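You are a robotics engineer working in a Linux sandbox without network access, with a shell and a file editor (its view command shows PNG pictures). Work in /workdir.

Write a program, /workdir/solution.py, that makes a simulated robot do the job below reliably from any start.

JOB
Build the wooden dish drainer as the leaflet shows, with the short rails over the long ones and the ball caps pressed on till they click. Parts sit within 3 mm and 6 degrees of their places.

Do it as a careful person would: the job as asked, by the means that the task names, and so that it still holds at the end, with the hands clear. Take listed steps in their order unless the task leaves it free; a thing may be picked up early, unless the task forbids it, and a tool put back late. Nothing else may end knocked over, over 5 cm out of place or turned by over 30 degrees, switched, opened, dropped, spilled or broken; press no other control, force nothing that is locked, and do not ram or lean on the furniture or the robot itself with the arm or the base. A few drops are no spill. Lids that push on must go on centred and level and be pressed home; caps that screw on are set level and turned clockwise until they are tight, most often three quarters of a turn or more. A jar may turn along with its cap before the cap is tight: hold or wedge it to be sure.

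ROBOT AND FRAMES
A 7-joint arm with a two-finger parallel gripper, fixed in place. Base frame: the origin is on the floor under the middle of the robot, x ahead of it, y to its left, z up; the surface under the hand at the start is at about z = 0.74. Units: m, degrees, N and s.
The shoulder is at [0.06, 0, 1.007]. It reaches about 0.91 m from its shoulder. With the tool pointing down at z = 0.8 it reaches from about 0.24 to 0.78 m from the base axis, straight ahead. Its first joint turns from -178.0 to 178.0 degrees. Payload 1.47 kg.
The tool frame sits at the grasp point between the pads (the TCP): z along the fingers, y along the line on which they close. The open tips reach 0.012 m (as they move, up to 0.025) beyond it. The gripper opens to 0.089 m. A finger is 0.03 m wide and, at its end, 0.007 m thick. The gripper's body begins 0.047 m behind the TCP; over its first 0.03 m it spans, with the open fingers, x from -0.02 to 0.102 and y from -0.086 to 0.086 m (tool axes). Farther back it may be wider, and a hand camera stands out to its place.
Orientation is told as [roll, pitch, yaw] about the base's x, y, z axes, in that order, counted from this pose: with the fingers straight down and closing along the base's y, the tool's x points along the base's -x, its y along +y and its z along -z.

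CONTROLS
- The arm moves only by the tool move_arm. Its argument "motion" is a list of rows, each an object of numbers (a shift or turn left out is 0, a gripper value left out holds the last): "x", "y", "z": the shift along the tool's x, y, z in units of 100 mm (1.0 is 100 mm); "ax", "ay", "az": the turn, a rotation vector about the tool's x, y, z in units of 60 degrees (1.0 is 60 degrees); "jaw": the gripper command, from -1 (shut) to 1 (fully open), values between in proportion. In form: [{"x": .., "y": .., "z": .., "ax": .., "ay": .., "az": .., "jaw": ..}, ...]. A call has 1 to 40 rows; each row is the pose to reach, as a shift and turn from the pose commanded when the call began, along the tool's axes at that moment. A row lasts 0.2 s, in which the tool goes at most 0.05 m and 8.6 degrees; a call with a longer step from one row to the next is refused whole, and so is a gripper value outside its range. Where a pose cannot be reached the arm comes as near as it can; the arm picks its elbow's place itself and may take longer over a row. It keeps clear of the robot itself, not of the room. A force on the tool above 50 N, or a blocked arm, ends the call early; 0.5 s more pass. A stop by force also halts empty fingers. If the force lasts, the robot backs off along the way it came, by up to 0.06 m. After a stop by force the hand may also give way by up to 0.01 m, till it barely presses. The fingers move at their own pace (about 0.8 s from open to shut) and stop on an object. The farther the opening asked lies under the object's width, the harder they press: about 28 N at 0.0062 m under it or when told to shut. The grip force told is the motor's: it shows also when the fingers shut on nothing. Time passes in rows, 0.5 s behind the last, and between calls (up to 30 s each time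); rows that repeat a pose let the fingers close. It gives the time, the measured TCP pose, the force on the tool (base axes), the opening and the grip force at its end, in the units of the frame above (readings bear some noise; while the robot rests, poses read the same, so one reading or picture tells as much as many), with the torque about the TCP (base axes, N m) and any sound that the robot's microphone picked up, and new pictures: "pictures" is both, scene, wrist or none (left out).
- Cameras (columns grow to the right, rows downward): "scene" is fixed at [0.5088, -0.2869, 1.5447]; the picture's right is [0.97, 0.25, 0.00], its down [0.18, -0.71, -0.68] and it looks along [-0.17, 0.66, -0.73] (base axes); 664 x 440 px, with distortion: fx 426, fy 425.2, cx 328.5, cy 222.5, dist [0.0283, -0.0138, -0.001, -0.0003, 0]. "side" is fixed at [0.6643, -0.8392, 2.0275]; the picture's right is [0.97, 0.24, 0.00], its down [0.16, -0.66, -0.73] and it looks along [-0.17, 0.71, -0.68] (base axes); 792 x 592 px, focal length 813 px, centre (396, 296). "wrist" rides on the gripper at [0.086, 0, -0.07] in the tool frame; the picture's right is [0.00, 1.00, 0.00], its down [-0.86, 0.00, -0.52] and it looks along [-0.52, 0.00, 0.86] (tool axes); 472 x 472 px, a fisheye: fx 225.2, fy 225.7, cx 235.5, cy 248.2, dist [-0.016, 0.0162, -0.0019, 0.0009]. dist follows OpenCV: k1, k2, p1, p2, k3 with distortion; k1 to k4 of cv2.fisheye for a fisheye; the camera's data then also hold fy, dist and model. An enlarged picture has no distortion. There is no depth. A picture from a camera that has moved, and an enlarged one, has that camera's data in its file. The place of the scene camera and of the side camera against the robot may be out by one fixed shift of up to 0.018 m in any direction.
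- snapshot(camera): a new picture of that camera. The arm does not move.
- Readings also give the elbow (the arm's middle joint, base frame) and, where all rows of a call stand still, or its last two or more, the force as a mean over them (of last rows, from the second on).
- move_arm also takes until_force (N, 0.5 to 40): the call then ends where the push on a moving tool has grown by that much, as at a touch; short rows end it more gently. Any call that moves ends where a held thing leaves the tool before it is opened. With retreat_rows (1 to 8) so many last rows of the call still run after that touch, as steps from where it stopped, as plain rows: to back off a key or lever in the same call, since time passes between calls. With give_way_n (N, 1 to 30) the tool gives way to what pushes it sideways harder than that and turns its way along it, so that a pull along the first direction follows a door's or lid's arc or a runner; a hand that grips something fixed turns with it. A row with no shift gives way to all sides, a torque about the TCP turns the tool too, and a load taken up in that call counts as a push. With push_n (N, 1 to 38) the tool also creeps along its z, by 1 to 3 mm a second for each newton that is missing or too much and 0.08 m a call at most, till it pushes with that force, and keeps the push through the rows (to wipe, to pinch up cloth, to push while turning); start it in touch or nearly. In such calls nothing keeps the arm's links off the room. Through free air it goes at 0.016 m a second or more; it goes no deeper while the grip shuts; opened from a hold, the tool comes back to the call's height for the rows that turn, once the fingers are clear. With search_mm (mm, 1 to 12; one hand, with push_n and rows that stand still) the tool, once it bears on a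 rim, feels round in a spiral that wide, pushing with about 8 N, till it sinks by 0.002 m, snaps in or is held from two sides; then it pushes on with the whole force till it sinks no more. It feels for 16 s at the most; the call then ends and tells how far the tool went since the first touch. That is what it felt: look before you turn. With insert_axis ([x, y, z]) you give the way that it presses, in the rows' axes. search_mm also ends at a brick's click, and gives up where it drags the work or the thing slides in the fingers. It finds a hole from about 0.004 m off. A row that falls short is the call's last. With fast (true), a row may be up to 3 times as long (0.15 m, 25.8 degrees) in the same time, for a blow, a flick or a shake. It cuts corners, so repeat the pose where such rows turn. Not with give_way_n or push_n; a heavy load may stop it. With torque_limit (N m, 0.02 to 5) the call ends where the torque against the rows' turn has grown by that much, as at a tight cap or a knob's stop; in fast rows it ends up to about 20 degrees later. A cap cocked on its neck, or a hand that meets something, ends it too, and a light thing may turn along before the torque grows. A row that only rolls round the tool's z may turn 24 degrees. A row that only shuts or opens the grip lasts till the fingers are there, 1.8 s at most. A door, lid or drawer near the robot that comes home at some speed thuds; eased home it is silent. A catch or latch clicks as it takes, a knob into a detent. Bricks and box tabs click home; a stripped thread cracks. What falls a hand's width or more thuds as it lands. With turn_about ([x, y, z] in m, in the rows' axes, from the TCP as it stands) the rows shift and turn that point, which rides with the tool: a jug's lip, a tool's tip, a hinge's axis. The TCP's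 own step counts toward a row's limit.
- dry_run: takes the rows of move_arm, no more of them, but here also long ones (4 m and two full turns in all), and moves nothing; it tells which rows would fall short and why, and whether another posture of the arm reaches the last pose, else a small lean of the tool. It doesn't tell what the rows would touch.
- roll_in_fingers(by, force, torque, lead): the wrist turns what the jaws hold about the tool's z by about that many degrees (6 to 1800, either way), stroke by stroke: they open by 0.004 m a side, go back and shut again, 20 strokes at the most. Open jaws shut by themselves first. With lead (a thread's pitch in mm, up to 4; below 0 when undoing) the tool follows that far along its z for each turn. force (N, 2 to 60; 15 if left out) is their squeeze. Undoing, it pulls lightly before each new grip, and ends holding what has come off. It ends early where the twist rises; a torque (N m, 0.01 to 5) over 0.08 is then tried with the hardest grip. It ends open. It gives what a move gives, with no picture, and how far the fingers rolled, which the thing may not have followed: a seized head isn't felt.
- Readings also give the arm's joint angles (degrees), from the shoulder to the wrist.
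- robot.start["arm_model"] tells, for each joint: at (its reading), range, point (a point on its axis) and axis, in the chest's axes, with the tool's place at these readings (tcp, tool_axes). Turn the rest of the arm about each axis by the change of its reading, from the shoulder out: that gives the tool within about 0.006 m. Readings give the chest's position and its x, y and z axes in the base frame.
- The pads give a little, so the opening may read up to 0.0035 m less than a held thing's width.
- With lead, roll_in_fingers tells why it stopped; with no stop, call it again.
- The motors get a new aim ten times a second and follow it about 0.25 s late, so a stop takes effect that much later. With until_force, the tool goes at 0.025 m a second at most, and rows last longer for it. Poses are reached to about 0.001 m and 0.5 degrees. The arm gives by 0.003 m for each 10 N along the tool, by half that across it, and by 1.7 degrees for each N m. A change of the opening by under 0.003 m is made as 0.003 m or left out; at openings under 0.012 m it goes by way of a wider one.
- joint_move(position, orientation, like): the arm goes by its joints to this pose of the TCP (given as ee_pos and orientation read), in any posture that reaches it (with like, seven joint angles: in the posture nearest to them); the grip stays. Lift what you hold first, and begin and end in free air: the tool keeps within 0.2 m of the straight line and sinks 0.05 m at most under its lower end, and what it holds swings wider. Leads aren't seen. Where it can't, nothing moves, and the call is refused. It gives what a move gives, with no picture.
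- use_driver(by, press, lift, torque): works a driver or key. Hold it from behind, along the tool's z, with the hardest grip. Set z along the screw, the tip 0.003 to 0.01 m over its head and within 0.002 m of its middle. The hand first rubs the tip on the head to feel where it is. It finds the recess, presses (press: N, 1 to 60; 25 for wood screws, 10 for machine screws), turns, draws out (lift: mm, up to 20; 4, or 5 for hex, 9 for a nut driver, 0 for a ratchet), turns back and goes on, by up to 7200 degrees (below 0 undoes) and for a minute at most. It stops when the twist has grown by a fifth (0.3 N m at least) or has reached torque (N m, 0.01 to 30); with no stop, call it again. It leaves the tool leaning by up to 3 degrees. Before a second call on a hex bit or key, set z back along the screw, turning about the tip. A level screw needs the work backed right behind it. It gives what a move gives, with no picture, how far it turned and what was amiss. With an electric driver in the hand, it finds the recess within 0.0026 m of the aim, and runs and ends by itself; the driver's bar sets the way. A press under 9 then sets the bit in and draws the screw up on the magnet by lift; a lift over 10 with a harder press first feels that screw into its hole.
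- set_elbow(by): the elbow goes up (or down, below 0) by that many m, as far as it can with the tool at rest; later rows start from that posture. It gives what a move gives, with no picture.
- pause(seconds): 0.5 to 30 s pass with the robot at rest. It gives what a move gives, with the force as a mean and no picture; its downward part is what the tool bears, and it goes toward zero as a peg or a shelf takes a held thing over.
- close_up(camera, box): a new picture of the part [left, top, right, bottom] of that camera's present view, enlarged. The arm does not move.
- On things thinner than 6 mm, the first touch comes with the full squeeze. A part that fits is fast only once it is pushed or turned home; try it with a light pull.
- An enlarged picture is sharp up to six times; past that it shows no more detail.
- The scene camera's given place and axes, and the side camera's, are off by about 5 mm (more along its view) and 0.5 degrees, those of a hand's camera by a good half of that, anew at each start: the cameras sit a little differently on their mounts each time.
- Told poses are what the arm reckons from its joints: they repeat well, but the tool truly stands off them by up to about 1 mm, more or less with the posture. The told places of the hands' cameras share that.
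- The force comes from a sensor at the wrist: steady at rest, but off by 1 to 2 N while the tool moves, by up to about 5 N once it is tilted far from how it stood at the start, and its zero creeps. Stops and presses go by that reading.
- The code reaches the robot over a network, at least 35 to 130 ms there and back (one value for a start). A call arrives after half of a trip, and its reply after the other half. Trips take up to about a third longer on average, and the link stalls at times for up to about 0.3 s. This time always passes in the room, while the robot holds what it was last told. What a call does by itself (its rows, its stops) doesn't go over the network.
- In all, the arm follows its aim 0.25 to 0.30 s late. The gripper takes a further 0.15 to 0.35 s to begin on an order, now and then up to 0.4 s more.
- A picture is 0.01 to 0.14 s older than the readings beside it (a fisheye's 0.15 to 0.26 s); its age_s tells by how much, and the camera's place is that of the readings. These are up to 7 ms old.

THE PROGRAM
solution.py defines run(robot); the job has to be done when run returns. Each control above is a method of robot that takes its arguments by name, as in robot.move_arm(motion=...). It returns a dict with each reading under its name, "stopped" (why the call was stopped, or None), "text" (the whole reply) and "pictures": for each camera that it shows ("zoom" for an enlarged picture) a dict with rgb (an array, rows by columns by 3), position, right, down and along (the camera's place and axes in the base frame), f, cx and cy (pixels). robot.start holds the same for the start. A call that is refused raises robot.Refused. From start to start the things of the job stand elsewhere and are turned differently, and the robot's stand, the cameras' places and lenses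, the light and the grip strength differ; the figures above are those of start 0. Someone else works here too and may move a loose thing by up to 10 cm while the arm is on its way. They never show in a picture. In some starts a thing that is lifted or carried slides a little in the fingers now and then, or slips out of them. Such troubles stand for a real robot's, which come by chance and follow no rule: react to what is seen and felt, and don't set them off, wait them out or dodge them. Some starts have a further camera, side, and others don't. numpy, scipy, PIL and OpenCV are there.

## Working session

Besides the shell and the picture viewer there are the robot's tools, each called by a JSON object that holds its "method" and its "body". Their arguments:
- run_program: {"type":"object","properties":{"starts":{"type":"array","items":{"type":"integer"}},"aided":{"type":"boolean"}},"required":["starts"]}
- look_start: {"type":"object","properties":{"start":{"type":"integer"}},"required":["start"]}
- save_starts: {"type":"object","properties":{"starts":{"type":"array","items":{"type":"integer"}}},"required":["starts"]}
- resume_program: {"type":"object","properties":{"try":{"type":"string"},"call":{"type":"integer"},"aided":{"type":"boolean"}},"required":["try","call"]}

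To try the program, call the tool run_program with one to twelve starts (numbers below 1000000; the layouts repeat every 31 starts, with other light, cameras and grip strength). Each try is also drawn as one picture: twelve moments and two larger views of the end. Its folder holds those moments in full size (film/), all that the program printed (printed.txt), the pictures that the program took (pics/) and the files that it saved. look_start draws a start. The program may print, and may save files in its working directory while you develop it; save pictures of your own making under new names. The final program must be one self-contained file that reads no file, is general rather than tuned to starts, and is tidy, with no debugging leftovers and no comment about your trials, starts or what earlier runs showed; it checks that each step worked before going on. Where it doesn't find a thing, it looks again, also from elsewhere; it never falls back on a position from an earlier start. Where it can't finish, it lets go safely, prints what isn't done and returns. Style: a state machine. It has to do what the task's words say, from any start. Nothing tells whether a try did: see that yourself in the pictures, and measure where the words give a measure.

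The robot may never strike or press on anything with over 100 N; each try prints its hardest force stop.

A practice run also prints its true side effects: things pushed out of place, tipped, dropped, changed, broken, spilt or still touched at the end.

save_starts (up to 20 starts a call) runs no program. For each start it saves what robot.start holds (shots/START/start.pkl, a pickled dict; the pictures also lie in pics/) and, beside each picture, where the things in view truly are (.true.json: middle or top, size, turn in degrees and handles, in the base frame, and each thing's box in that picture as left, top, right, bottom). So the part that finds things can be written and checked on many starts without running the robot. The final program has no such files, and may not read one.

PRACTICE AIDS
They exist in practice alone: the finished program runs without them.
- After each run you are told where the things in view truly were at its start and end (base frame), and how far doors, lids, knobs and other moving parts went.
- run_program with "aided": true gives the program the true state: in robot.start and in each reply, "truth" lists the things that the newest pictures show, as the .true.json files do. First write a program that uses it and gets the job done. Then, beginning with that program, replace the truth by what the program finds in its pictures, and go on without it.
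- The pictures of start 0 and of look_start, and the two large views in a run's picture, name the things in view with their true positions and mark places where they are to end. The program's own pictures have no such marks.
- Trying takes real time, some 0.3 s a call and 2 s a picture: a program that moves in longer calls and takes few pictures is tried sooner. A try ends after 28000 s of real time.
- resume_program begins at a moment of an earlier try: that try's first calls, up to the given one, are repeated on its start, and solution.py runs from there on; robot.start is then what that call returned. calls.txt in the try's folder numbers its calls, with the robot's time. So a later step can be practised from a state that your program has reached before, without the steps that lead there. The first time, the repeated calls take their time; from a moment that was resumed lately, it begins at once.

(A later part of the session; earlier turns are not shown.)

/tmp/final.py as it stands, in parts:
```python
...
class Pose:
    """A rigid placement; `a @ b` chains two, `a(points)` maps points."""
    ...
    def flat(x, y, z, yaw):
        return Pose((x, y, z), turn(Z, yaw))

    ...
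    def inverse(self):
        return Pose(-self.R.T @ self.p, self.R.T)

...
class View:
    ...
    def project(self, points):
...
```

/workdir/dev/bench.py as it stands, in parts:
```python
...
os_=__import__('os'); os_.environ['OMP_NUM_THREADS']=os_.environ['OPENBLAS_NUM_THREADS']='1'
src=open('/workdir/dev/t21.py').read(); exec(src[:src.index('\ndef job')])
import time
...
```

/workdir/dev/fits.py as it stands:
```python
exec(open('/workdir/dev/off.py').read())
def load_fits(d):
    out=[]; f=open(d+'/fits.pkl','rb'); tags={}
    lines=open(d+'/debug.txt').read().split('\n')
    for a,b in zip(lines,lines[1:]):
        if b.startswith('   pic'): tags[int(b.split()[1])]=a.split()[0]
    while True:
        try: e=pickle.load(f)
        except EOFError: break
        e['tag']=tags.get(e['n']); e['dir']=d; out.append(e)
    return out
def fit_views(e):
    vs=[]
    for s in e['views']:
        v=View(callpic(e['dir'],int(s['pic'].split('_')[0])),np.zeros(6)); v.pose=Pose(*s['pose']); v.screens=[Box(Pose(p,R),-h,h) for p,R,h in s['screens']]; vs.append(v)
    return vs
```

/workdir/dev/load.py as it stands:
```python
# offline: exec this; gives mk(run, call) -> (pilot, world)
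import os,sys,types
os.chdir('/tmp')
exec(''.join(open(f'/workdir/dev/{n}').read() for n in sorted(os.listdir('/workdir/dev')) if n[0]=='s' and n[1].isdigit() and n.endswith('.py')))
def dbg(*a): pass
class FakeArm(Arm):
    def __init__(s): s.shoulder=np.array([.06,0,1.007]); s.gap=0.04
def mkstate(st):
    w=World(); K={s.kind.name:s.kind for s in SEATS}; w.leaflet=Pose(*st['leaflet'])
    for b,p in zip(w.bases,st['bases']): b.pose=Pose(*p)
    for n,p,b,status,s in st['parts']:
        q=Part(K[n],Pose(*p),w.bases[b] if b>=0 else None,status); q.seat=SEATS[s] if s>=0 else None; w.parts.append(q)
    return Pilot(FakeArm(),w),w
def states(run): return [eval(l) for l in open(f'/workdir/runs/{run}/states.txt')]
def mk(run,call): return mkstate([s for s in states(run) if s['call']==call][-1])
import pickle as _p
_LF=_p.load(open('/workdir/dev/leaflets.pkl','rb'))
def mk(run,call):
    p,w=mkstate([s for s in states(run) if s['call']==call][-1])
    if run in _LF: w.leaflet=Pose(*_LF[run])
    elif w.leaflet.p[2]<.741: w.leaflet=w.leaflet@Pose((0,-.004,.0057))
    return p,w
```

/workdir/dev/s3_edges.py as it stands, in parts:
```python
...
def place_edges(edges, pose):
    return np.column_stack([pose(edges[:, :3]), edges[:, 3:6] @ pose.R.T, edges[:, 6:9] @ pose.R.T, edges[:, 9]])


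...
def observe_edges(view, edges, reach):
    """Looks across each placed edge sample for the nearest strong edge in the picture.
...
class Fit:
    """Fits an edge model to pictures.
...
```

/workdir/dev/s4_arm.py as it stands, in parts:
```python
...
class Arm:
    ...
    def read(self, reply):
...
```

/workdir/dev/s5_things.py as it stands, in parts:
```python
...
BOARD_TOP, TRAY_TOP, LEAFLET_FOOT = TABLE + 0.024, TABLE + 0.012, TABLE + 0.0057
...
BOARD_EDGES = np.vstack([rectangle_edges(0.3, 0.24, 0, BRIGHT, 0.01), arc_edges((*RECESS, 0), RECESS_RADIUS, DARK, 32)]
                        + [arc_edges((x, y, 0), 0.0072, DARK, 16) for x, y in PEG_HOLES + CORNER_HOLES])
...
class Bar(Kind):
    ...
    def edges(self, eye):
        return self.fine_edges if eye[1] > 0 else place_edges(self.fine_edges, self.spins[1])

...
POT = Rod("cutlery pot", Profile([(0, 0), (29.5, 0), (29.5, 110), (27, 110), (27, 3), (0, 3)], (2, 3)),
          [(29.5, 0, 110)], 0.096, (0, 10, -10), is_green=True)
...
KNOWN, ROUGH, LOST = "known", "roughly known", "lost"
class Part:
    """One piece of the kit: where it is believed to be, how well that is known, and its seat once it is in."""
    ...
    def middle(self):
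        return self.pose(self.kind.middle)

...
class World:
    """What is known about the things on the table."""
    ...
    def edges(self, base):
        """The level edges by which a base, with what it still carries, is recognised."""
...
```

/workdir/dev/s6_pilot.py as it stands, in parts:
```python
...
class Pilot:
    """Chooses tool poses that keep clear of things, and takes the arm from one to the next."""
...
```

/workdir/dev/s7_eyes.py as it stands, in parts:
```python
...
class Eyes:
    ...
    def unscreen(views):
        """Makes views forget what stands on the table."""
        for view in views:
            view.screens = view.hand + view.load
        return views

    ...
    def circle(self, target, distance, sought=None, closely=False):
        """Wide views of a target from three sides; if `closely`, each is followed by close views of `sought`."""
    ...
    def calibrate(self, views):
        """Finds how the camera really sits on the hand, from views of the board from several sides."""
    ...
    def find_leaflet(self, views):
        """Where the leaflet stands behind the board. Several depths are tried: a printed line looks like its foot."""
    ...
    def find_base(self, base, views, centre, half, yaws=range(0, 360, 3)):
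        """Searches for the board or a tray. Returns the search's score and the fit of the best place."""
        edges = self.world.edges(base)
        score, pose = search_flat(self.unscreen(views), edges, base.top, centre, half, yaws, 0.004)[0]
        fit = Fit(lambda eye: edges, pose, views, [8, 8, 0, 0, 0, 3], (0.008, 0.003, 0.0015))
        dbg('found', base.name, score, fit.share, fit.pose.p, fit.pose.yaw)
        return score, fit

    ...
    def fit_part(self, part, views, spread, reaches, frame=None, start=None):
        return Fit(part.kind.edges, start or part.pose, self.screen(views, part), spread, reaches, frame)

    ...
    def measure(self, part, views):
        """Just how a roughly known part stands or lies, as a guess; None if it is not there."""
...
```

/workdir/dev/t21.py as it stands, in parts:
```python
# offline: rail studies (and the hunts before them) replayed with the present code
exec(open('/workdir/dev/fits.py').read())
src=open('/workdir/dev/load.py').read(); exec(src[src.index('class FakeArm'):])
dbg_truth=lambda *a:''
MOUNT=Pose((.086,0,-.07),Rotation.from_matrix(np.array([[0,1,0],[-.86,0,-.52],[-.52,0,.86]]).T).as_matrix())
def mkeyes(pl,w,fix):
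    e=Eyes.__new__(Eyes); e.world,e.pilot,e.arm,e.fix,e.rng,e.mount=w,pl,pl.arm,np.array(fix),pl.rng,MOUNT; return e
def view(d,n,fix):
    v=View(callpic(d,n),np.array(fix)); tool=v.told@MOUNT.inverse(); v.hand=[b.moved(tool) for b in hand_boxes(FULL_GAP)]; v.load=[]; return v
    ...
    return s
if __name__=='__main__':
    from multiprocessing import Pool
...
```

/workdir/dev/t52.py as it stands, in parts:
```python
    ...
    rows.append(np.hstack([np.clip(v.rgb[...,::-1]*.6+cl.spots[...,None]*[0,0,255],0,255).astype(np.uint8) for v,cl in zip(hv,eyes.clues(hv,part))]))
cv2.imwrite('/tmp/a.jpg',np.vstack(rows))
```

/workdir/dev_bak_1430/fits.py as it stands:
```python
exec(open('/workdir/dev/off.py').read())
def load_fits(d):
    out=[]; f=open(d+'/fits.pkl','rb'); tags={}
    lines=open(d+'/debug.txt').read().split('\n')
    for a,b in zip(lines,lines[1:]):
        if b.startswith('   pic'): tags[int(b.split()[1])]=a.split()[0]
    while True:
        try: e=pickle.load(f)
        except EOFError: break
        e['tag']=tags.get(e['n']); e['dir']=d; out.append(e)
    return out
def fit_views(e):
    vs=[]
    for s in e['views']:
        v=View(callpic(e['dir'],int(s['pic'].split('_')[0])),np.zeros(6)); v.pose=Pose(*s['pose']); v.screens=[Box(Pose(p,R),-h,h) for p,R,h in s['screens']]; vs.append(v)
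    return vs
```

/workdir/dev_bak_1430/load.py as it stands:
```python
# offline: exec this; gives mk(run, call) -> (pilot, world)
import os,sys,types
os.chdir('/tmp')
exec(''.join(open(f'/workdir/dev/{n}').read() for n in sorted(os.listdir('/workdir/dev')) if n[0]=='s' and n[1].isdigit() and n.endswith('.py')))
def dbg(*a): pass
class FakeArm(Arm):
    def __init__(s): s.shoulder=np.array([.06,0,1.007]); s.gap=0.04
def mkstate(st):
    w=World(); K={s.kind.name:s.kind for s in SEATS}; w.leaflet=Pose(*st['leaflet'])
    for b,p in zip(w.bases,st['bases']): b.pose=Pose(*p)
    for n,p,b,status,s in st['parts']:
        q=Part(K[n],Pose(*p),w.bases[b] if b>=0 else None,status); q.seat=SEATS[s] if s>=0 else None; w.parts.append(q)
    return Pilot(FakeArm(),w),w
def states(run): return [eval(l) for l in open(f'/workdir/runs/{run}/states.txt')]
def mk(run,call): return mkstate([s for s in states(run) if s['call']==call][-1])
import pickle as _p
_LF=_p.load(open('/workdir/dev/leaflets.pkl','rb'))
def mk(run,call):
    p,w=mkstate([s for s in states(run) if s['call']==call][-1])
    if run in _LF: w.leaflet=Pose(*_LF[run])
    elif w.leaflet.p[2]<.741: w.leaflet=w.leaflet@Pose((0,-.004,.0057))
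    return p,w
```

```bash
cd /workdir && cat dev/s5_things.py
```

```text
# ---------------------------------------------------------------- the kit (metres)

TABLE = 0.74
BOARD_TOP, TRAY_TOP, LEAFLET_FOOT = TABLE + 0.024, TABLE + 0.012, TABLE + 0.0057
HOLE_DEPTH, TENON, PEG_BLOCK, POST_BLOCK = 0.018, 0.016, 0.015, 0.018
HERE = Pose()

PEG_HOLES = [(x, y) for y in (0.04, -0.04) for x in (-0.088, -0.044, 0.0)]
CORNER_HOLES = [(x, y) for y in (0.102, -0.102) for x in (-0.132, 0.132)]
RECESS, RECESS_RADIUS = (0.072, 0.0), 0.0303
TRAY_PEGS = [(x, y) for y in (-0.018, 0.042) for x in (-0.07, 0.0, 0.07)]
TRAY_POSTS = [(x, 0.122) for x in (-0.087, -0.029, 0.029, 0.087)]
TRAY_POT = (0.0, -0.1, 0.0)

BOARD_EDGES = np.vstack([rectangle_edges(0.3, 0.24, 0, BRIGHT, 0.01), arc_edges((*RECESS, 0), RECESS_RADIUS, DARK, 32)]
                        + [arc_edges((x, y, 0), 0.0072, DARK, 16) for x, y in PEG_HOLES + CORNER_HOLES])
RECESS_EDGES = arc_edges(HOLE_DEPTH * Z, RECESS_RADIUS, DARK, 96)
TRAY_EDGES = rectangle_edges(0.236, 0.324, 0, DARK, 0.01, corner=0.016)
LEAFLET_TOP = np.array([0, 0.15, 0.26])
LEAFLET_SOLID = Box(Pose(R=turn(X, 60)), (-0.213, -0.006, -0.15), (0.213, 0.303, 0.001))
LEAFLET_EDGES = np.vstack([line_edges(-0.21 * X, 0.21 * X, -Y, BRIGHT, 0.012)]
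                          + [edge_rows(np.outer(np.repeat([0.1, 0.3, 0.5, 0.7], 3), LEAFLET_TOP) + 0.21 * s * X,
                                       unit(LEAFLET_TOP), s * X, BRIGHT) for s in (1, -1)])


def round_boxes(radius, low, high):
    """Boxes that together fill an upright cylinder."""
    if radius < 0.008:
        return [Box(HERE, (-radius, -radius, low), (radius, radius, high))]
    return [Box(Pose.flat(0, 0, 0, yaw), (-radius, -0.41 * radius, low), (radius, 0.41 * radius, high))
            for yaw in (0, 45, 90, 135)]


def overshoot_marks(axis, across, half_length, radius):
    """Marks just past both ends of a long thing, where its outline must not run on."""
    return np.array([[*(end * (half_length + beyond) * axis + side * radius * across), *axis, -0.025]
                     for end in (1, -1) for side in (1, -1) for beyond in (0.011, 0.023)])


class Grasp:
    """The tool's pose in a part's frame: the point `contact` lies `depth` from the tips and `aside` along the pads."""

    def __init__(self, width, contact, lean, depth, aside=0.0, cost=0.0, cant=0.0):
        self.tool = Pose(contact, tool_axes(0, lean) @ turn(X, cant)) @ Pose((-aside, 0, depth - tip_reach(width)))
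        self.width, self.cost = width, cost


class Kind:
    """What all parts of one sort share.

    `grasps` serve to seat a part and `shifts` to set it down elsewhere; `spins` leave its shape unchanged;
    `spine` holds distances from its middle along its `axis`, and its radii there.
    The tool is canted by `rest_cant` degrees when it sets such a part down.
    """

    is_round = True
    is_green = is_reversible = False
    rest_cant = 0

    def stances(self):
        """The kinds that such a part can look like when it lies loose, the usual one first."""
        return [self]

    def usable(self, grasps):
        """Those grasps in which the part touches the fingers alone, and only where it is held."""
        body = skin(self.boxes)
        return [grasp for grasp in grasps
                if all(box.distance(grasp.tool.inverse()(body)).min() > (-0.001 if i < 4 else 0.003)
                       for i, box in enumerate(hand_boxes(grasp.width)))]

    def sag(self, axes):
        """How far each station of the spine reaches below the part's middle."""
        along, radii = self.spine
        return radii * np.sqrt(np.clip(1 - axes[..., 2:] ** 2, 0, 1)) - along * axes[..., 2:]

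    def resting_height(self, relief, middles, axes):
        """The lowest that the middle can lie, for many placements."""
        stations = middles[:, None] + self.spine[0][:, None] * axes[:, None]
        return np.max(relief.ground(stations) + self.sag(axes), 1)


class Turned(Kind):
    """A turned part; its frame is at its foot, with z along it. `sections` (radius, from z, to z) enclose it."""

    axis = Z

    def __init__(self, name, profile, sections, mark_count):
        self.name, self.edges, self.height, self.length = name, profile.edges, profile.height, profile.height
        self.width = 2 * profile.radius
        self.opening = min(self.width + 0.018, FULL_GAP)
        self.middle = self.height / 2 * Z
        self.boxes = [box for section in sections for box in round_boxes(*np.array(section) / 1000)]
        self.spins = [Pose(R=turn(Z, angle)) for angle in range(0, 360, 15)]
        stations = np.vstack([np.linspace(a, b, 2 + int(abs(b[1] - a[1]) / 0.015))[1:]
                              for a, b in zip(profile.corners, profile.corners[1:])])
        self.spine = stations[:, 1] - self.height / 2, stations[:, 0]
        sketches = [profile.edges(self.middle + 0.22 * turn(Y, angle) @ Z) for angle in range(2, 180, 4)]
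        usual = np.mean([len(edges) for edges in sketches])
        self.marks = np.array([np.column_stack([edges[np.linspace(0, len(edges) - 1, mark_count).astype(int), :6],
                                                np.full(mark_count, len(edges) / usual / mark_count)])
                               for edges in sketches])
        self.marks[..., :3] -= self.middle

    def pose_at(self, middle, axis):
        return Pose(middle, axes_along(axis)) @ Pose(-self.middle)

    def outline(self, middles, axes, eye):
        """Points, tangents and weights of the edges that show from `eye`, for many placements."""
        side = unit(np.cross(axes, eye - middles))
        frames = np.stack([np.cross(side, axes), side, axes], 1)
        marks = self.marks[np.minimum(angle_between(axes, eye - middles) // 4, 44).astype(int)]
        return middles[:, None] + marks[..., :3] @ frames, marks[..., 3:6] @ frames, marks[..., 6]


class Rod(Turned):
    """A long turned part that is held `hold` above its foot."""

    def __init__(self, name, profile, sections, hold, leans, is_reversible=False, is_green=False):
        super().__init__(name, profile, sections, 26)
        self.is_green, self.is_reversible = is_green, is_reversible
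        if is_reversible:
            self.spins += [Pose(self.height * Z, turn(X, 180)) @ spin for spin in self.spins]
        beyond = overshoot_marks(Z, Y, self.height / 2, sections[0][0] / 1000)
        self.marks = np.concatenate([self.marks, np.broadcast_to(beyond, (len(self.marks), *beyond.shape))], 1)
        self.grasps = [Grasp(self.width, hold * Z, lean, 0.014, cost=abs(lean) / 30) for lean in leans]
        _, low, high = np.array(max(sections)) / 1000
        holds = [(self.width, z, abs(hold - z) * 80) for z in hold + 0.016 * np.arange(-5, 2)
                 if low - 0.002 < z < high + 0.002]
        if len(sections) > 1:
            holds += [(sections[-1][0] / 500, self.height - inset, 30) for inset in (0.004, 0.01)]
        self.shifts = self.usable(Grasp(width, z * Z, lean, depth, aside, cost + abs(aside) * 200)
                                  for width, z, cost in holds for lean, depth, aside in self.slants(profile.radius))

    @staticmethod
    def slants(radius):
        """(lean, depth, aside) that keep the fingers' corners off the ground when the rod lies flat."""
        found = [(lean, 0.012, 0.0) for lean in (0, 20, 40, -20)]
        for lean in (-90, -75, -55, -45, -35, -30, 55, 65, 70, 75, 80, 90):
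            tip = np.radians(90 - abs(lean))
            for room in (min(radius - 0.0017, 0.02), 0.004):
                depth = min(0.014, max(0.003, room / 2), room) if tip else min(room, 0.014)
                overhang = np.clip((room - depth * np.cos(tip)) / (np.sin(tip) + 1e-9), 0, 0.016) if tip else 0.016
                found.append((lean, depth, np.sign(lean) * (0.016 - overhang)))
        return found

    @staticmethod
    def likely_axes(rng, count):
        """Directions in which a dropped rod tends to lie."""
        draw = rng.random(count)
        rise = np.select([draw < 0.1, draw < 0.55, draw < 0.85], [89.9, 0, rng.normal(0, 12, count)],
                         rng.uniform(-80, 80, count))
        return unit(level(rng.uniform(0, 360, count)) + np.tan(np.radians(rise))[:, None] * Z)

    @staticmethod
    def unrest(tilt):
        """The cost of setting a rod down at a tilt, for the sake of what remains to do."""
        return 0.0 if tilt < 1 else 70.0 if abs(tilt - 90) < 1 else np.inf


class Cap(Turned):
    """A ball with a flat and a hole. Its `scoops` take it from above in a tight place, however it is turned."""

    is_green = True

    def __init__(self):
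        dome = [(13 * np.cos(a), 12.3 + 13 * np.sin(a)) for a in np.radians(range(0, 91, 15))]
        profile = Profile([(0, 12), (4.7, 12), (4.7, 0), (9, 0), (12.2, 5)] + dome, (2, 3, 5))
        super().__init__("ball cap", profile, [(13, 0, 25.3)], 64)
        self.grasps = [Grasp(self.width, self.middle, lean, depth, aside - lean * 0.00012,
                             abs(lean) / 25 + abs(aside) * 200 + (0.008 - depth) * 500)
                       for lean in (0, 10, 20, 30, 40, -10) for depth in (0.008, 0.005) for aside in (0, 0.007, -0.007)]
        self.shifts = [Grasp(self.width, self.middle, lean, 0.005, aside, (aside * 200 + 0.4) ** 2)
                       for lean in range(-180, 180, 5) for aside in (-0.011, -0.007, -0.003, 0.002, 0.007, 0.011)]
        self.scoops = [Grasp(self.width, self.middle, lean, 0.003, aside, 20 + abs(aside) * 400, cant)
                       for lean in range(-30, 41, 10) for aside in np.linspace(-0.012, 0.012, 7)
                       for cant in (0, 12, -12, 24, -24)]
        self.presses = [Grasp(self.width, self.middle, lean, -self.width / 2) for lean in (0, 10, 20, 30)]

    @staticmethod
    def likely_axes(rng, count):
        return unit(np.where(rng.random((count, 1)) < 0.05, Z + 0.001 * X, rng.normal(size=(count, 3))))

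    @staticmethod
    def unrest(tilt):
        """Up to a small tilt a cap drops onto its flat; above that it has to be turned again."""
        return tilt / 4 if tilt < 16 else 20 + tilt / 2


class Bar(Kind):
    """A bar with a hole near each end; its frame is under its middle, with x along it.

    The holes show `mouth` above its middle line.
    """

    axis = X
    spins = [HERE, Pose(R=turn(Z, 180))]
    is_round, is_reversible = False, True
    opening = 0.042

    def __init__(self, name, length, width, height):
        self.name, self.length, self.width, self.height = name, length, width, height
        self.middle = height / 2 * Z
        self.boxes = [Box(HERE, (-length / 2, -width / 2, 0), (length / 2, width / 2, height))]
        self.spine = np.linspace(-0.5, 0.5, 31) * length, height / 2
        self.mouth = 0.005 * (height < width)
        self.holes = [s * (length / 2 - 0.014) for s in (1, -1)]
        sketch = place_edges(self.sketch(0.03, 4), Pose(-self.middle))[:, :6]
        self.marks = np.vstack([np.column_stack([sketch, np.full(len(sketch), 1 / len(sketch))]),
                                overshoot_marks(X, Y, length / 2, width / 2)])
        self.fine_edges = self.sketch(0.005, 24)

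    def sketch(self, spacing, count):
        """The edges that show from above and from the side of its y, with `count` samples round each hole."""
        raise NotImplementedError

    def edges(self, eye):
        return self.fine_edges if eye[1] > 0 else place_edges(self.fine_edges, self.spins[1])

    def pose_at(self, middle, axis):
        return Pose(middle, axes_along(axis) @ turn(Y, -90)) @ Pose(-self.middle)

    def outline(self, middles, axes, eye):
        side = unit(np.cross(Z, axes))
        facing = np.sign(np.sum(side * (eye - middles), 1, keepdims=True))
        frames = np.stack([axes, facing * side, np.cross(axes, side)], 1)
        return middles[:, None] + self.marks[:, :3] @ frames, self.marks[:, 3:6] @ frames, self.marks[:, 6]

    @staticmethod
    def likely_axes(rng, count):
        slope = rng.normal(0, 0.2, (count, 1)) * (rng.random((count, 1)) < 0.6)
        return unit(level(rng.uniform(0, 360, count)) + slope * Z)

    @staticmethod
    def unrest(tilt):
        return 0.0 if tilt < 1 else np.inf


class Rail(Bar):
    """A rail that lies flat."""

    def __init__(self, name, length):
        super().__init__(name, length, 0.024, 0.010)
        self.grasps = [Grasp(self.width, (x, 0, 0.005), lean, depth, -0.0002 * lean,
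                             abs(x - 0.03) * 20 + abs(lean) / 30 + (0.008 - depth) * 600)
                       for x in (-0.04, 0.0, 0.03, 0.045) for lean in (0, 10, 20, 30, -10) for depth in (0.008, 0.003)]
        self.shifts = [Grasp(self.width, (x, 0, 0.005), lean, 0.003, -0.0003 * lean, abs(x) * 40 + abs(lean) / 30)
                       for x in np.linspace(-0.4, 0.4, 9) * length for lean in (0, 15, 30, -15)]
        self.on_edge = RailOnEdge(self)

    def stances(self):
        return [self, self.on_edge]

    def sketch(self, spacing, count):
        return np.vstack([rectangle_edges(self.length, self.width, self.height, BRIGHT, spacing)]
                         + [arc_edges((x, 0, self.height), 0.005, DARK, count) for x in self.holes])


class RailOnEdge(Bar):
    """A rail that has landed on its narrow side. It is set down elsewhere, canted so far that it falls flat."""

    grasps, rest_cant = (), 26

    def __init__(self, flat):
        super().__init__(flat.name, flat.length, flat.height, flat.width)
        self.shifts = [Grasp(self.width, (x, 0, self.height), lean, 0.007, 0.0, abs(x) * 40 + abs(lean) / 30)
                       for x in np.linspace(-0.3, 0.3, 7) * self.length for lean in (0, 15, 30, -15)]
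        self.stances = flat.stances

    def sketch(self, spacing, count):
        face = Pose((0, self.width / 2, self.height / 2), turn(X, -90))
        return np.vstack([rectangle_edges(self.length, self.width, self.height, BRIGHT, spacing),
                          line_edges(*face([(s * self.length / 2, self.height / 2, 0) for s in (1, -1)]),
                                     -Z, EITHER, spacing)]
                         + [place_edges(arc_edges(x * X, 0.005, DARK, count // 2), face) for x in self.holes])


PEG = Rod("peg", Profile([(0, 0), (4.5, 0), (6, 1.5), (6, 108.5), (4.5, 110), (0, 110)], (4,)),
          [(6, 0, 110)], 0.094, (0, 10, 20, 30, -10), is_reversible=True)
POST = Rod("post", Profile([(0, 0), (4.5, 0), (6, 1.5), (6, 16), (10, 16), (10, 62), (4.5, 62), (4.5, 91.5), (3, 93),
                            (0, 93)], (5, 8)),
           [(6, 0, 16), (10, 16, 62), (4.5, 62, 93)], 0.047, (0, 10, 20, 30, 40, -10))
POT = Rod("cutlery pot", Profile([(0, 0), (29.5, 0), (29.5, 110), (27, 110), (27, 3), (0, 3)], (2, 3)),
          [(29.5, 0, 110)], 0.096, (0, 10, -10), is_green=True)
CAP = Cap()
STICK_GRASP = Grasp(PEG.width, 0.104 * Z, 0, 0.008)
LONG_RAIL, SHORT_RAIL = Rail("long rail", 0.292), Rail("short rail", 0.232)

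TRAY_RODS = [(PEG, Pose((x, y, 0))) for x, y in TRAY_PEGS] + [(POST, Pose((x, y, 0.002))) for x, y in TRAY_POSTS]
TRAY_RAILS = [(kind, Pose.flat(x, 0, 0.01, 90))
              for kind, x in zip((LONG_RAIL, SHORT_RAIL) * 2, (-0.084, -0.028, 0.028, 0.084))]


class Seat:
    """A part's place in the board's frame.

    The part first meets its hole or pin `entry` above that place, and may catch on an edge for `lead_in` from there.
    """

    def __init__(self, kind, pose, entry, lead_in=0.006):
        self.kind, self.pose, self.entry, self.lead_in = kind, pose, entry, lead_in


SEATS = ([Seat(PEG, Pose((x, y, -HOLE_DEPTH)), HOLE_DEPTH) for x, y in PEG_HOLES]
         + [Seat(POST, Pose((x, y, -TENON)), TENON) for x, y in CORNER_HOLES]
         + [Seat(LONG_RAIL, Pose((0, y, 0.046)), 0.031) for y in (0.102, -0.102)]
         + [Seat(SHORT_RAIL, Pose.flat(x, 0, 0.056, 90), 0.021) for x in (-0.132, 0.132)]
         + [Seat(CAP, Pose((x, y, 0.066)), 0.011) for x, y in CORNER_HOLES]
         + [Seat(POT, Pose((*RECESS, -HOLE_DEPTH)), HOLE_DEPTH, 0.01)])


class Base:
    """The board or a tray. Its frame is on its top face; `spots` are places on it where a part can be set down."""

    def __init__(self, name, top, extents, spots):
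        self.name, self.top, self.spots = name, top, np.array(spots)
        self.shape = [Box(HERE, low, high) for low, high in extents]
        self.pose = None

    def boxes(self):
        return [box.moved(self.pose) for box in self.shape] if self.pose else []


KNOWN, ROUGH, LOST = "known", "roughly known", "lost"


class Part:
    """One piece of the kit: where it is believed to be, how well that is known, and its seat once it is in."""

    def __init__(self, kind, pose, base=None, status=KNOWN):
        self.kind, self.pose, self.base, self.status = kind, pose, base, status
        self.seat = None
        self.is_pressed = False

    @property
    def middle(self):
        return self.pose(self.kind.middle)

    @property
    def tilt(self):
        return angle_between(self.pose.R[:, 2], Z)

    def ends(self):
        """Groups of points on it that are worth a close view."""
        if self.kind.is_round:
            return [self.pose([(0, 0, 0), self.kind.height * Z])]
        return [self.pose([(x, 0, 0), (0.7 * x, 0, 0)]) for x in self.kind.holes]

    def boxes(self):
        if self.status == LOST:
            return [Box(Pose(at_height(self.middle, TABLE)), (-0.1, -0.1, 0), (0.1, 0.1, 0.03 + self.kind.height))]
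        return [box.moved(self.pose) for box in self.kind.boxes]


class World:
    """What is known about the things on the table."""

    def __init__(self):
        plate = ((-0.118, -0.162, -0.012), (0.118, 0.162, 0))
        self.board = Base("board", BOARD_TOP, [((-0.15, -0.12, -0.024), (0.15, 0.12, 0))],
                          [(x, y, 0) for x in (-0.066, 0.03, 0.085) for y in (-0.07, 0.07)])
        self.peg_tray = Base("peg tray", TRAY_TOP, [plate, ((-0.088, -0.036, 0), (0.088, 0.060, PEG_BLOCK)),
                                                    ((-0.105, 0.105, 0), (0.105, 0.139, POST_BLOCK))],
                             [(x, -0.085, 0) for x in (-0.07, 0, 0.07)]
                             + [(x, 0.012, PEG_BLOCK) for x in (-0.035, 0.035)])
        self.rail_tray = Base("rail tray", TRAY_TOP,
                              [plate] + [((-0.107, y - 0.005, 0), (0.107, y + 0.005, 0.01)) for y in (0.07, -0.07)],
                              [(x, y, 0) for x in (-0.07, 0, 0.07) for y in (-0.115, 0, 0.115)])
        self.bases = [self.board, self.peg_tray, self.rail_tray]
        self.leaflet = None
        self.parts = []

    def stock(self):
        """Lists the parts that come on the trays."""
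        for base, kit in ((self.peg_tray, TRAY_RODS), (self.rail_tray, TRAY_RAILS)):
            self.parts += [Part(kind, base.pose @ pose, base) for kind, pose in kit]

    def empty_seats(self):
        return [seat for seat in SEATS if all(part.seat is not seat for part in self.parts)]

    def fitted_rails(self):
        return [part for part in self.parts if part.seat and not part.kind.is_round]

    def seat_under(self, part):
        """The empty seat in which a part is found to sit, or None."""
        kind = part.kind
        for seat in self.empty_seats():
            pose = self.board.pose @ seat.pose
            swing = angle_between(pose.R @ kind.axis, part.pose.R @ kind.axis)
            if (seat.kind is kind and np.linalg.norm(pose(kind.middle) - part.middle) < 0.0025
                    and min(swing, 180 - swing if kind.is_reversible else swing) < 5):
                return seat
        return None

    def edges(self, base):
        """The level edges by which a base, with what it still carries, is recognised."""
        if base is self.board:
            rails = [place_edges(rail.kind.fine_edges, rail.seat.pose) for rail in self.fitted_rails()]
            return np.vstack([BOARD_EDGES] + rails)
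        kit = TRAY_RODS if base is self.peg_tray else TRAY_RAILS
        rows = [TRAY_EDGES]
        for kind, pose in kit:
            there = not self.parts or any(part.base is base and part.pose.gap_to(base.pose @ pose)[0] < 0.01
                                          for part in self.parts)
            if there and kind.is_round:
                radius, z = (0.006, 0.110) if kind is PEG else (0.010, 0.062)
                rows.append(arc_edges(pose(z * Z), radius, BRIGHT, 10))
            elif there:
                rows.append(place_edges(kind.fine_edges[::2], pose))
            elif kind.is_round:
                rows.append(arc_edges(at_height(pose.p, PEG_BLOCK if kind is PEG else POST_BLOCK), 0.0072, DARK, 10))
        return np.vstack(rows)

    def low_solids(self):
        return [box for base in self.bases for box in base.boxes()]

    def leaflet_solids(self):
        return [LEAFLET_SOLID.moved(self.leaflet)] if self.leaflet else []

    def solids(self, *left_out):
        parts = [box for part in self.parts if part not in left_out for box in part.boxes()]
        return self.low_solids() + self.leaflet_solids() + parts

    def decoys(self, *left_out):
        """The known things that show green."""
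        parts = [part for part in self.parts if part.kind.is_green and part not in left_out]
        return self.leaflet_solids() + [box for part in parts for box in part.boxes()]

    def recess(self):
        """The middle of the floor of the pot's recess."""
        return self.board.pose((*RECESS, -HOLE_DEPTH)) if self.board.pose else None

    def floor(self):
        """The relief of the bare table, board and trays."""
        return Relief(self.low_solids(), self.recess())

    def decks(self):
        """The relief of the floor with the fitted rails, on which a part may lie between the pegs."""
        return Relief(self.low_solids() + [box for rail in self.fitted_rails() for box in rail.boxes()], self.recess())

    def relief(self, *left_out):
        return Relief(self.solids(*left_out), self.recess())

    def clearance(self, points, *left_out):
        """How far points are from the table and the things on it, also under overhangs."""
        board, *others = self.solids(*left_out)
        local = points - self.recess()
        hollow = np.minimum(RECESS_RADIUS - np.linalg.norm(local[..., :2], axis=-1), local[..., 2])
        centre = points.reshape(-1, 3).mean(0)
        near = np.linalg.norm(points - centre, axis=-1).max() + 0.03
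        return np.min([points[..., 2] - TABLE, np.maximum(board.distance(points), hollow)]
                      + [box.distance(points) for box in others if box.distance(centre) < near], 0)

    def is_over_board(self, point):
        return self.board.boxes()[0].distance(at_height(point, BOARD_TOP)) < 0.001

    def outlying(self, point):
        """How far a point is from the board and the trays, where the table is sure to be."""
        return min(box.distance(point) for box in self.low_solids())

    def sockets(self, kind, centre, radius):
        """The poses, within `radius` of `centre`, in which a part would sit in a hole or on pins."""
        poses = [self.board.pose @ seat.pose for seat in self.empty_seats() if seat.kind is kind]
        if kind in (PEG, POST):
            depth = HOLE_DEPTH if kind is PEG else TENON
            poses = ([Pose(at_height(cup, max(cup[2] - depth, TRAY_TOP))) for cup in self.cups()]
                     + [Pose(self.board.pose((x, y, -depth))) for x, y in PEG_HOLES + CORNER_HOLES])
            poses = [pose for pose in poses if all(np.linalg.norm(part.pose.p - pose.p) > 0.005 or part.status != KNOWN
                                                   for part in self.parts)]
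        return [pose for pose in poses if np.linalg.norm((pose(kind.middle) - centre)[:2]) < radius]

    def cups(self):
        """The mouths of the holes in the peg tray's blocks; they cradle a ball."""
        return self.peg_tray.pose([(*xy, PEG_BLOCK) for xy in TRAY_PEGS] + [(*xy, POST_BLOCK) for xy in TRAY_POSTS])

    def move(self, base, pose):
        """Takes a new pose for a base; what it carries goes along."""
        for part in self.parts:
            if part.base is base:
                part.pose = pose @ base.pose.inverse() @ part.pose
        base.pose = pose


class Relief:
    """A height map of the obstacles, widened by several margins. All approaches are from straight above."""

    CELL, CELLS = 0.002, 1100
    MARGINS = (0.0, 0.002, 0.006, 0.012, 0.024)

    def __init__(self, boxes, recess):
        top = np.full((self.CELLS, self.CELLS), TABLE, np.float32)
        for corners in sorted((piece.wires(2) for box in boxes for piece in self._pieces(box)),
                              key=lambda corners: corners[:, 2].max()):
            cv2.fillConvexPoly(top, cv2.convexHull(self.cells(corners)), float(corners[:, 2].max()))
        if recess is not None:
            ticks = (np.arange(self.CELLS) - self.CELLS / 2) * self.CELL
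            inside = np.hypot(ticks - recess[0], ticks[:, None] - recess[1]) < RECESS_RADIUS + 0.001
            top[inside & (top < BOARD_TOP + 0.001)] = recess[2]
        sizes = [2 * round(margin / self.CELL) + 1 for margin in self.MARGINS]
        self.maps = [cv2.dilate(top, cv2.getStructuringElement(cv2.MORPH_ELLIPSE, (n, n))) for n in sizes]

    @staticmethod
    def _pieces(box):
        """A sloping box cut into short lengths, so that its low end does not count as high."""
        spans = 2 * box.half * np.minimum(np.abs(box.pose.R[2]), np.hypot(*box.pose.R[:2]))
        sloping, count = np.eye(3)[np.argmax(spans)], int(spans.max() / 0.003) + 1
        half = box.half * (1 - sloping + sloping / count)
        return [Box(box.pose @ Pose((2 * k + 1 - count) * half * sloping), -half, half) for k in range(count)]

    def cells(self, points):
        return np.clip(np.round(points[..., :2] / self.CELL + self.CELLS / 2), 0, self.CELLS - 1).astype(np.int32)

    def ground(self, points, grade=0):
        cells = self.cells(points)
        return self.maps[grade][cells[..., 1], cells[..., 0]]

    def headroom(self, points, grade=-1):
        return np.min(points[:, 2] - self.ground(points, grade))

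    def grade(self, points):
        """How many of the margins the points keep."""
        return sum(self.headroom(points, grade) > 0.0008 for grade in range(len(self.MARGINS)))
```

```bash
cd /workdir && cat > dev/t60.py <<'E'
# offline: calibration and pot fits of a tidy run
exec(open('/workdir/dev/fits.py').read())
src=open('/workdir/dev/load.py').read(); exec(src[src.index('class FakeArm'):])
src=open('/workdir/dev/t21.py').read(); exec(src[src.index('dbg_truth='):src.index('def job')])
def setup(d,board):
    w=World(); w.board.pose=Pose.flat(board[0],board[1],BOARD_TOP,board[2]); pl=Pilot(FakeArm(),w); e=mkeyes(pl,w,np.zeros(6))
    vs=[view(d,c,np.zeros(6)) for c in (5,7,9,11,12,14,15,17,18)]
    v3=view(d,3,np.zeros(6)); s,fit=e.find_base(w.board,[v3],w.board.pose.p,.12); w.board.pose=fit.pose
    e.unscreen(vs); e.calibrate(vs); w.leaflet=e.find_leaflet(vs[:3])
    for t in (w.peg_tray,w.rail_tray):
        s,fit=e.find_base(t,vs[:3],w.board.pose.p,.5); t.pose=fit.pose
    return w,e,vs
if __name__=='__main__':
    d='/workdir/runs/058_start247'
    w,e,vs=setup(d,(.425,-.057,-88)); print(e.fix,w.board.pose.p,w.board.pose.yaw,w.peg_tray.pose.p)
    for v in vs:
        f=Fit(lambda eye:BOARD_EDGES,w.board.pose,[v],[1,1,0,0,0,.2],(.002,.001)); print(f.change.round(2),f.support,round(f.share,2))
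    pot=Part(POT,Pose((.320,-.425,.752)),status=ROUGH); w.parts.append(pot)
    dbg=lambda *a: print('   ',a[0],*a[2:]) if a[0]=='measure' else None
    ims=[]
    for calls in ((607,610,613),(624,627,631),(642,645,648),(659,662,665),(675,679,682),(694,697,700),(710,714,718),(727,730,734)):
        views=[view(d,c+k,e.fix) for c in calls for k in range(2)]
        pot.pose=Pose((.320,-.425,.752))
        f=e.fit_part(pot,views,[3,3,0,0,0,0],(.003,.0015,.001))
        print(calls,'true fit',f.change.round(1),f.support,round(f.share,2))
        g=e.measure(pot,views); print('   ->',g and (g.merit,g.middle.round(4),g.pose.R[:,2].round(2)))
        for v in views[1::2]:
            im=cv2.resize(v.rgb[...,::-1].astype(np.uint8),(400,400)); k=400/v.width
            E=POT.edges(f.pose.inverse()(v.eye)); ins,seen,pts=observe_edges(v,place_edges(E,f.pose),.001)
            for u,s_,i in zip(v.project(f.pose(E[:,:3]))*k,seen,ins):
                if i: cv2.circle(im,(int(u[0]),int(u[1])),1,(0,255,255) if s_ else (0,0,255),-1)
            ims.append(im)
    ims=ims[:12]
    cv2.imwrite('/tmp/a.jpg',np.vstack([np.hstack(ims[i:i+4]) for i in range(0,len(ims),4)]))
E
time python3 dev/t60.py
```

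```text
[ 3.22377742 -0.20760952 -3.11465901  0.1497596   0.29990743 -0.11590749] [ 0.42283435 -0.05492931  0.764     ] -87.97493494948256 [ 0.42876878 -0.36141036  0.752     ]
[ 0.05  0.38  0.    0.    0.   -0.05] 171 0.58
[0.64 0.74 0.   0.   0.   0.05] 132 0.58
[-0.39  0.89  0.    0.    0.   -0.03] 165 0.73
[0.03 3.4  0.   0.   0.   0.02] 145 0.49
[-0.39  1.51  0.    0.    0.   -0.09] 47 0.18
[ 3.04 -0.55  0.    0.    0.    0.05] 123 0.45
[ 1.02 -0.21  0.    0.    0.    0.05] 69 0.25
[-0.3   0.42  0.    0.    0.    0.01] 129 0.49
[ 0.2  -0.21  0.    0.    0.    0.05] 149 0.57
(607, 610, 613) true fit [ 1.  -0.1  0.   0.   0.   0. ] 228 0.19
    measure [(0.62, np.float64(0.33)), (0.59, np.float64(0.27)), (0.56, np.float64(0.26)), (0.54, np.float64(0.25))]
   -> (np.float64(0.6230034670333672), array([ 0.3264, -0.4237,  0.8092]), array([0., 0., 1.]))
(624, 627, 631) true fit [ 0.5 -0.7  0.   0.   0.   0. ] 323 0.28
    measure [(0.71, np.float64(0.29)), (0.67, np.float64(0.25)), (0.67, np.float64(0.27)), (0.66, np.float64(0.23))]
   -> None
(642, 645, 648) true fit [ 0.7 -0.5  0.   0.   0.   0. ] 314 0.26
    measure [(0.67, np.float64(0.28)), (0.66, np.float64(0.26)), (0.65, np.float64(0.21)), (0.63, np.float64(0.28))]
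   -> None
(659, 662, 665) true fit [-0.3  0.4  0.   0.   0.   0. ] 555 0.48
    measure [(0.88, np.float64(0.5)), (0.74, np.float64(0.35)), (0.73, np.float64(0.43)), (0.71, np.float64(0.27))]
   -> (np.float64(0.883253432099277), array([ 0.3197, -0.4245,  0.8084]), array([0., 0., 1.]))
(675, 679, 682) true fit [0.2 0.6 0.  0.  0.  0. ] 190 0.16
    measure [(0.82, np.float64(0.31)), (0.76, np.float64(0.26)), (0.73, np.float64(0.19)), (0.69, np.float64(0.32))]
   -> (np.float64(0.8193309068974156), array([ 0.3258, -0.424 ,  0.8103]), array([0., 0., 1.]))
(694, 697, 700) true fit [-0.  1.  0.  0.  0.  0.] 346 0.3
    measure [(0.85, np.float64(0.41)), (0.78, np.float64(0.45)), (0.74, np.float64(0.28)), (0.71, np.float64(0.26))]
   -> (np.float64(0.852815601141273), array([ 0.3197, -0.4225,  0.8083]), array([0., 0., 1.]))
(710, 714, 718) true fit [0.1 0.1 0.  0.  0.  0. ] 320 0.27
    measure [(0.69, np.float64(0.31)), (0.69, np.float64(0.24)), (0.67, np.float64(0.3)), (0.65, np.float64(0.22))]
   -> (np.float64(0.6893968351588554), array([ 0.3217, -0.4242,  0.8108]), array([0., 0., 1.]))
(727, 730, 734) true fit [ 0.8 -0.7  0.   0.   0.   0. ] 325 0.28
    measure [(0.62, np.float64(0.33)), (0.62, np.float64(0.24)), (0.58, np.float64(0.26)), (0.57, np.float64(0.27))]
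   -> (np.float64(0.6227307750333244), array([ 0.3248, -0.4245,  0.8112]), array([0., 0., 1.]))
real	1m7.495s
user	1m2.520s
sys	0m5.617s
```

```bash
cd /workdir && cat > /tmp/c.py <<'E'
src=open('/workdir/dev/t60.py').read(); exec(src[:src.index("if __name__=='__main__':\n    d=")])
d='/workdir/runs/058_start247'
w,e,vs=setup(d,(.425,-.057,-88))
for k in range(4):
    print(e.fix.round(2),w.board.pose.p.round(4),round(w.board.pose.yaw,2),[round(Fit(lambda eye:BOARD_EDGES,w.board.pose,[v],[.01,.01,0,0,0,.01],(.001,)).share,2) for v in vs])
    if k==0:
        ims=[]
        for v in vs:
            im=cv2.resize(v.rgb[...,::-1].astype(np.uint8),(600,600)); kk=600/v.width
            for u in (v.project(w.board.pose(BOARD_EDGES[:,:3]))+.5)*kk: cv2.circle(im,(int(u[0]),int(u[1])),1,(0,0,255),-1)
            ims.append(im)
        cv2.imwrite('/tmp/a.jpg',np.vstack([np.hstack(ims[i:i+3]) for i in range(0,9,3)]))
    e.calibrate(vs)
E
python3 /tmp/c.py
```

```text
[ 3.22 -0.21 -3.11  0.15  0.3  -0.12] [ 0.4228 -0.0549  0.764 ] -87.97 [np.float64(0.6), np.float64(0.62), np.float64(0.73), np.float64(0.26), np.float64(0.14), np.float64(0.25), np.float64(0.19), np.float64(0.49), np.float64(0.52)]
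[ 5.23 -2.65 -4.37  0.12  0.25  0.12] [ 0.4251 -0.0573  0.764 ] -88.2 [np.float64(0.63), np.float64(0.57), np.float64(0.71), np.float64(0.54), np.float64(0.49), np.float64(0.48), np.float64(0.54), np.float64(0.55), np.float64(0.53)]
[ 5.23 -2.65 -4.37  0.12  0.25  0.12] [ 0.4251 -0.0573  0.764 ] -88.2 [np.float64(0.63), np.float64(0.57), np.float64(0.71), np.float64(0.55), np.float64(0.49), np.float64(0.48), np.float64(0.54), np.float64(0.54), np.float64(0.52)]
[ 5.23 -2.65 -4.37  0.12  0.25  0.12] [ 0.4251 -0.0573  0.764 ] -88.2 [np.float64(0.63), np.float64(0.57), np.float64(0.71), np.float64(0.54), np.float64(0.49), np.float64(0.48), np.float64(0.54), np.float64(0.54), np.float64(0.52)]
```

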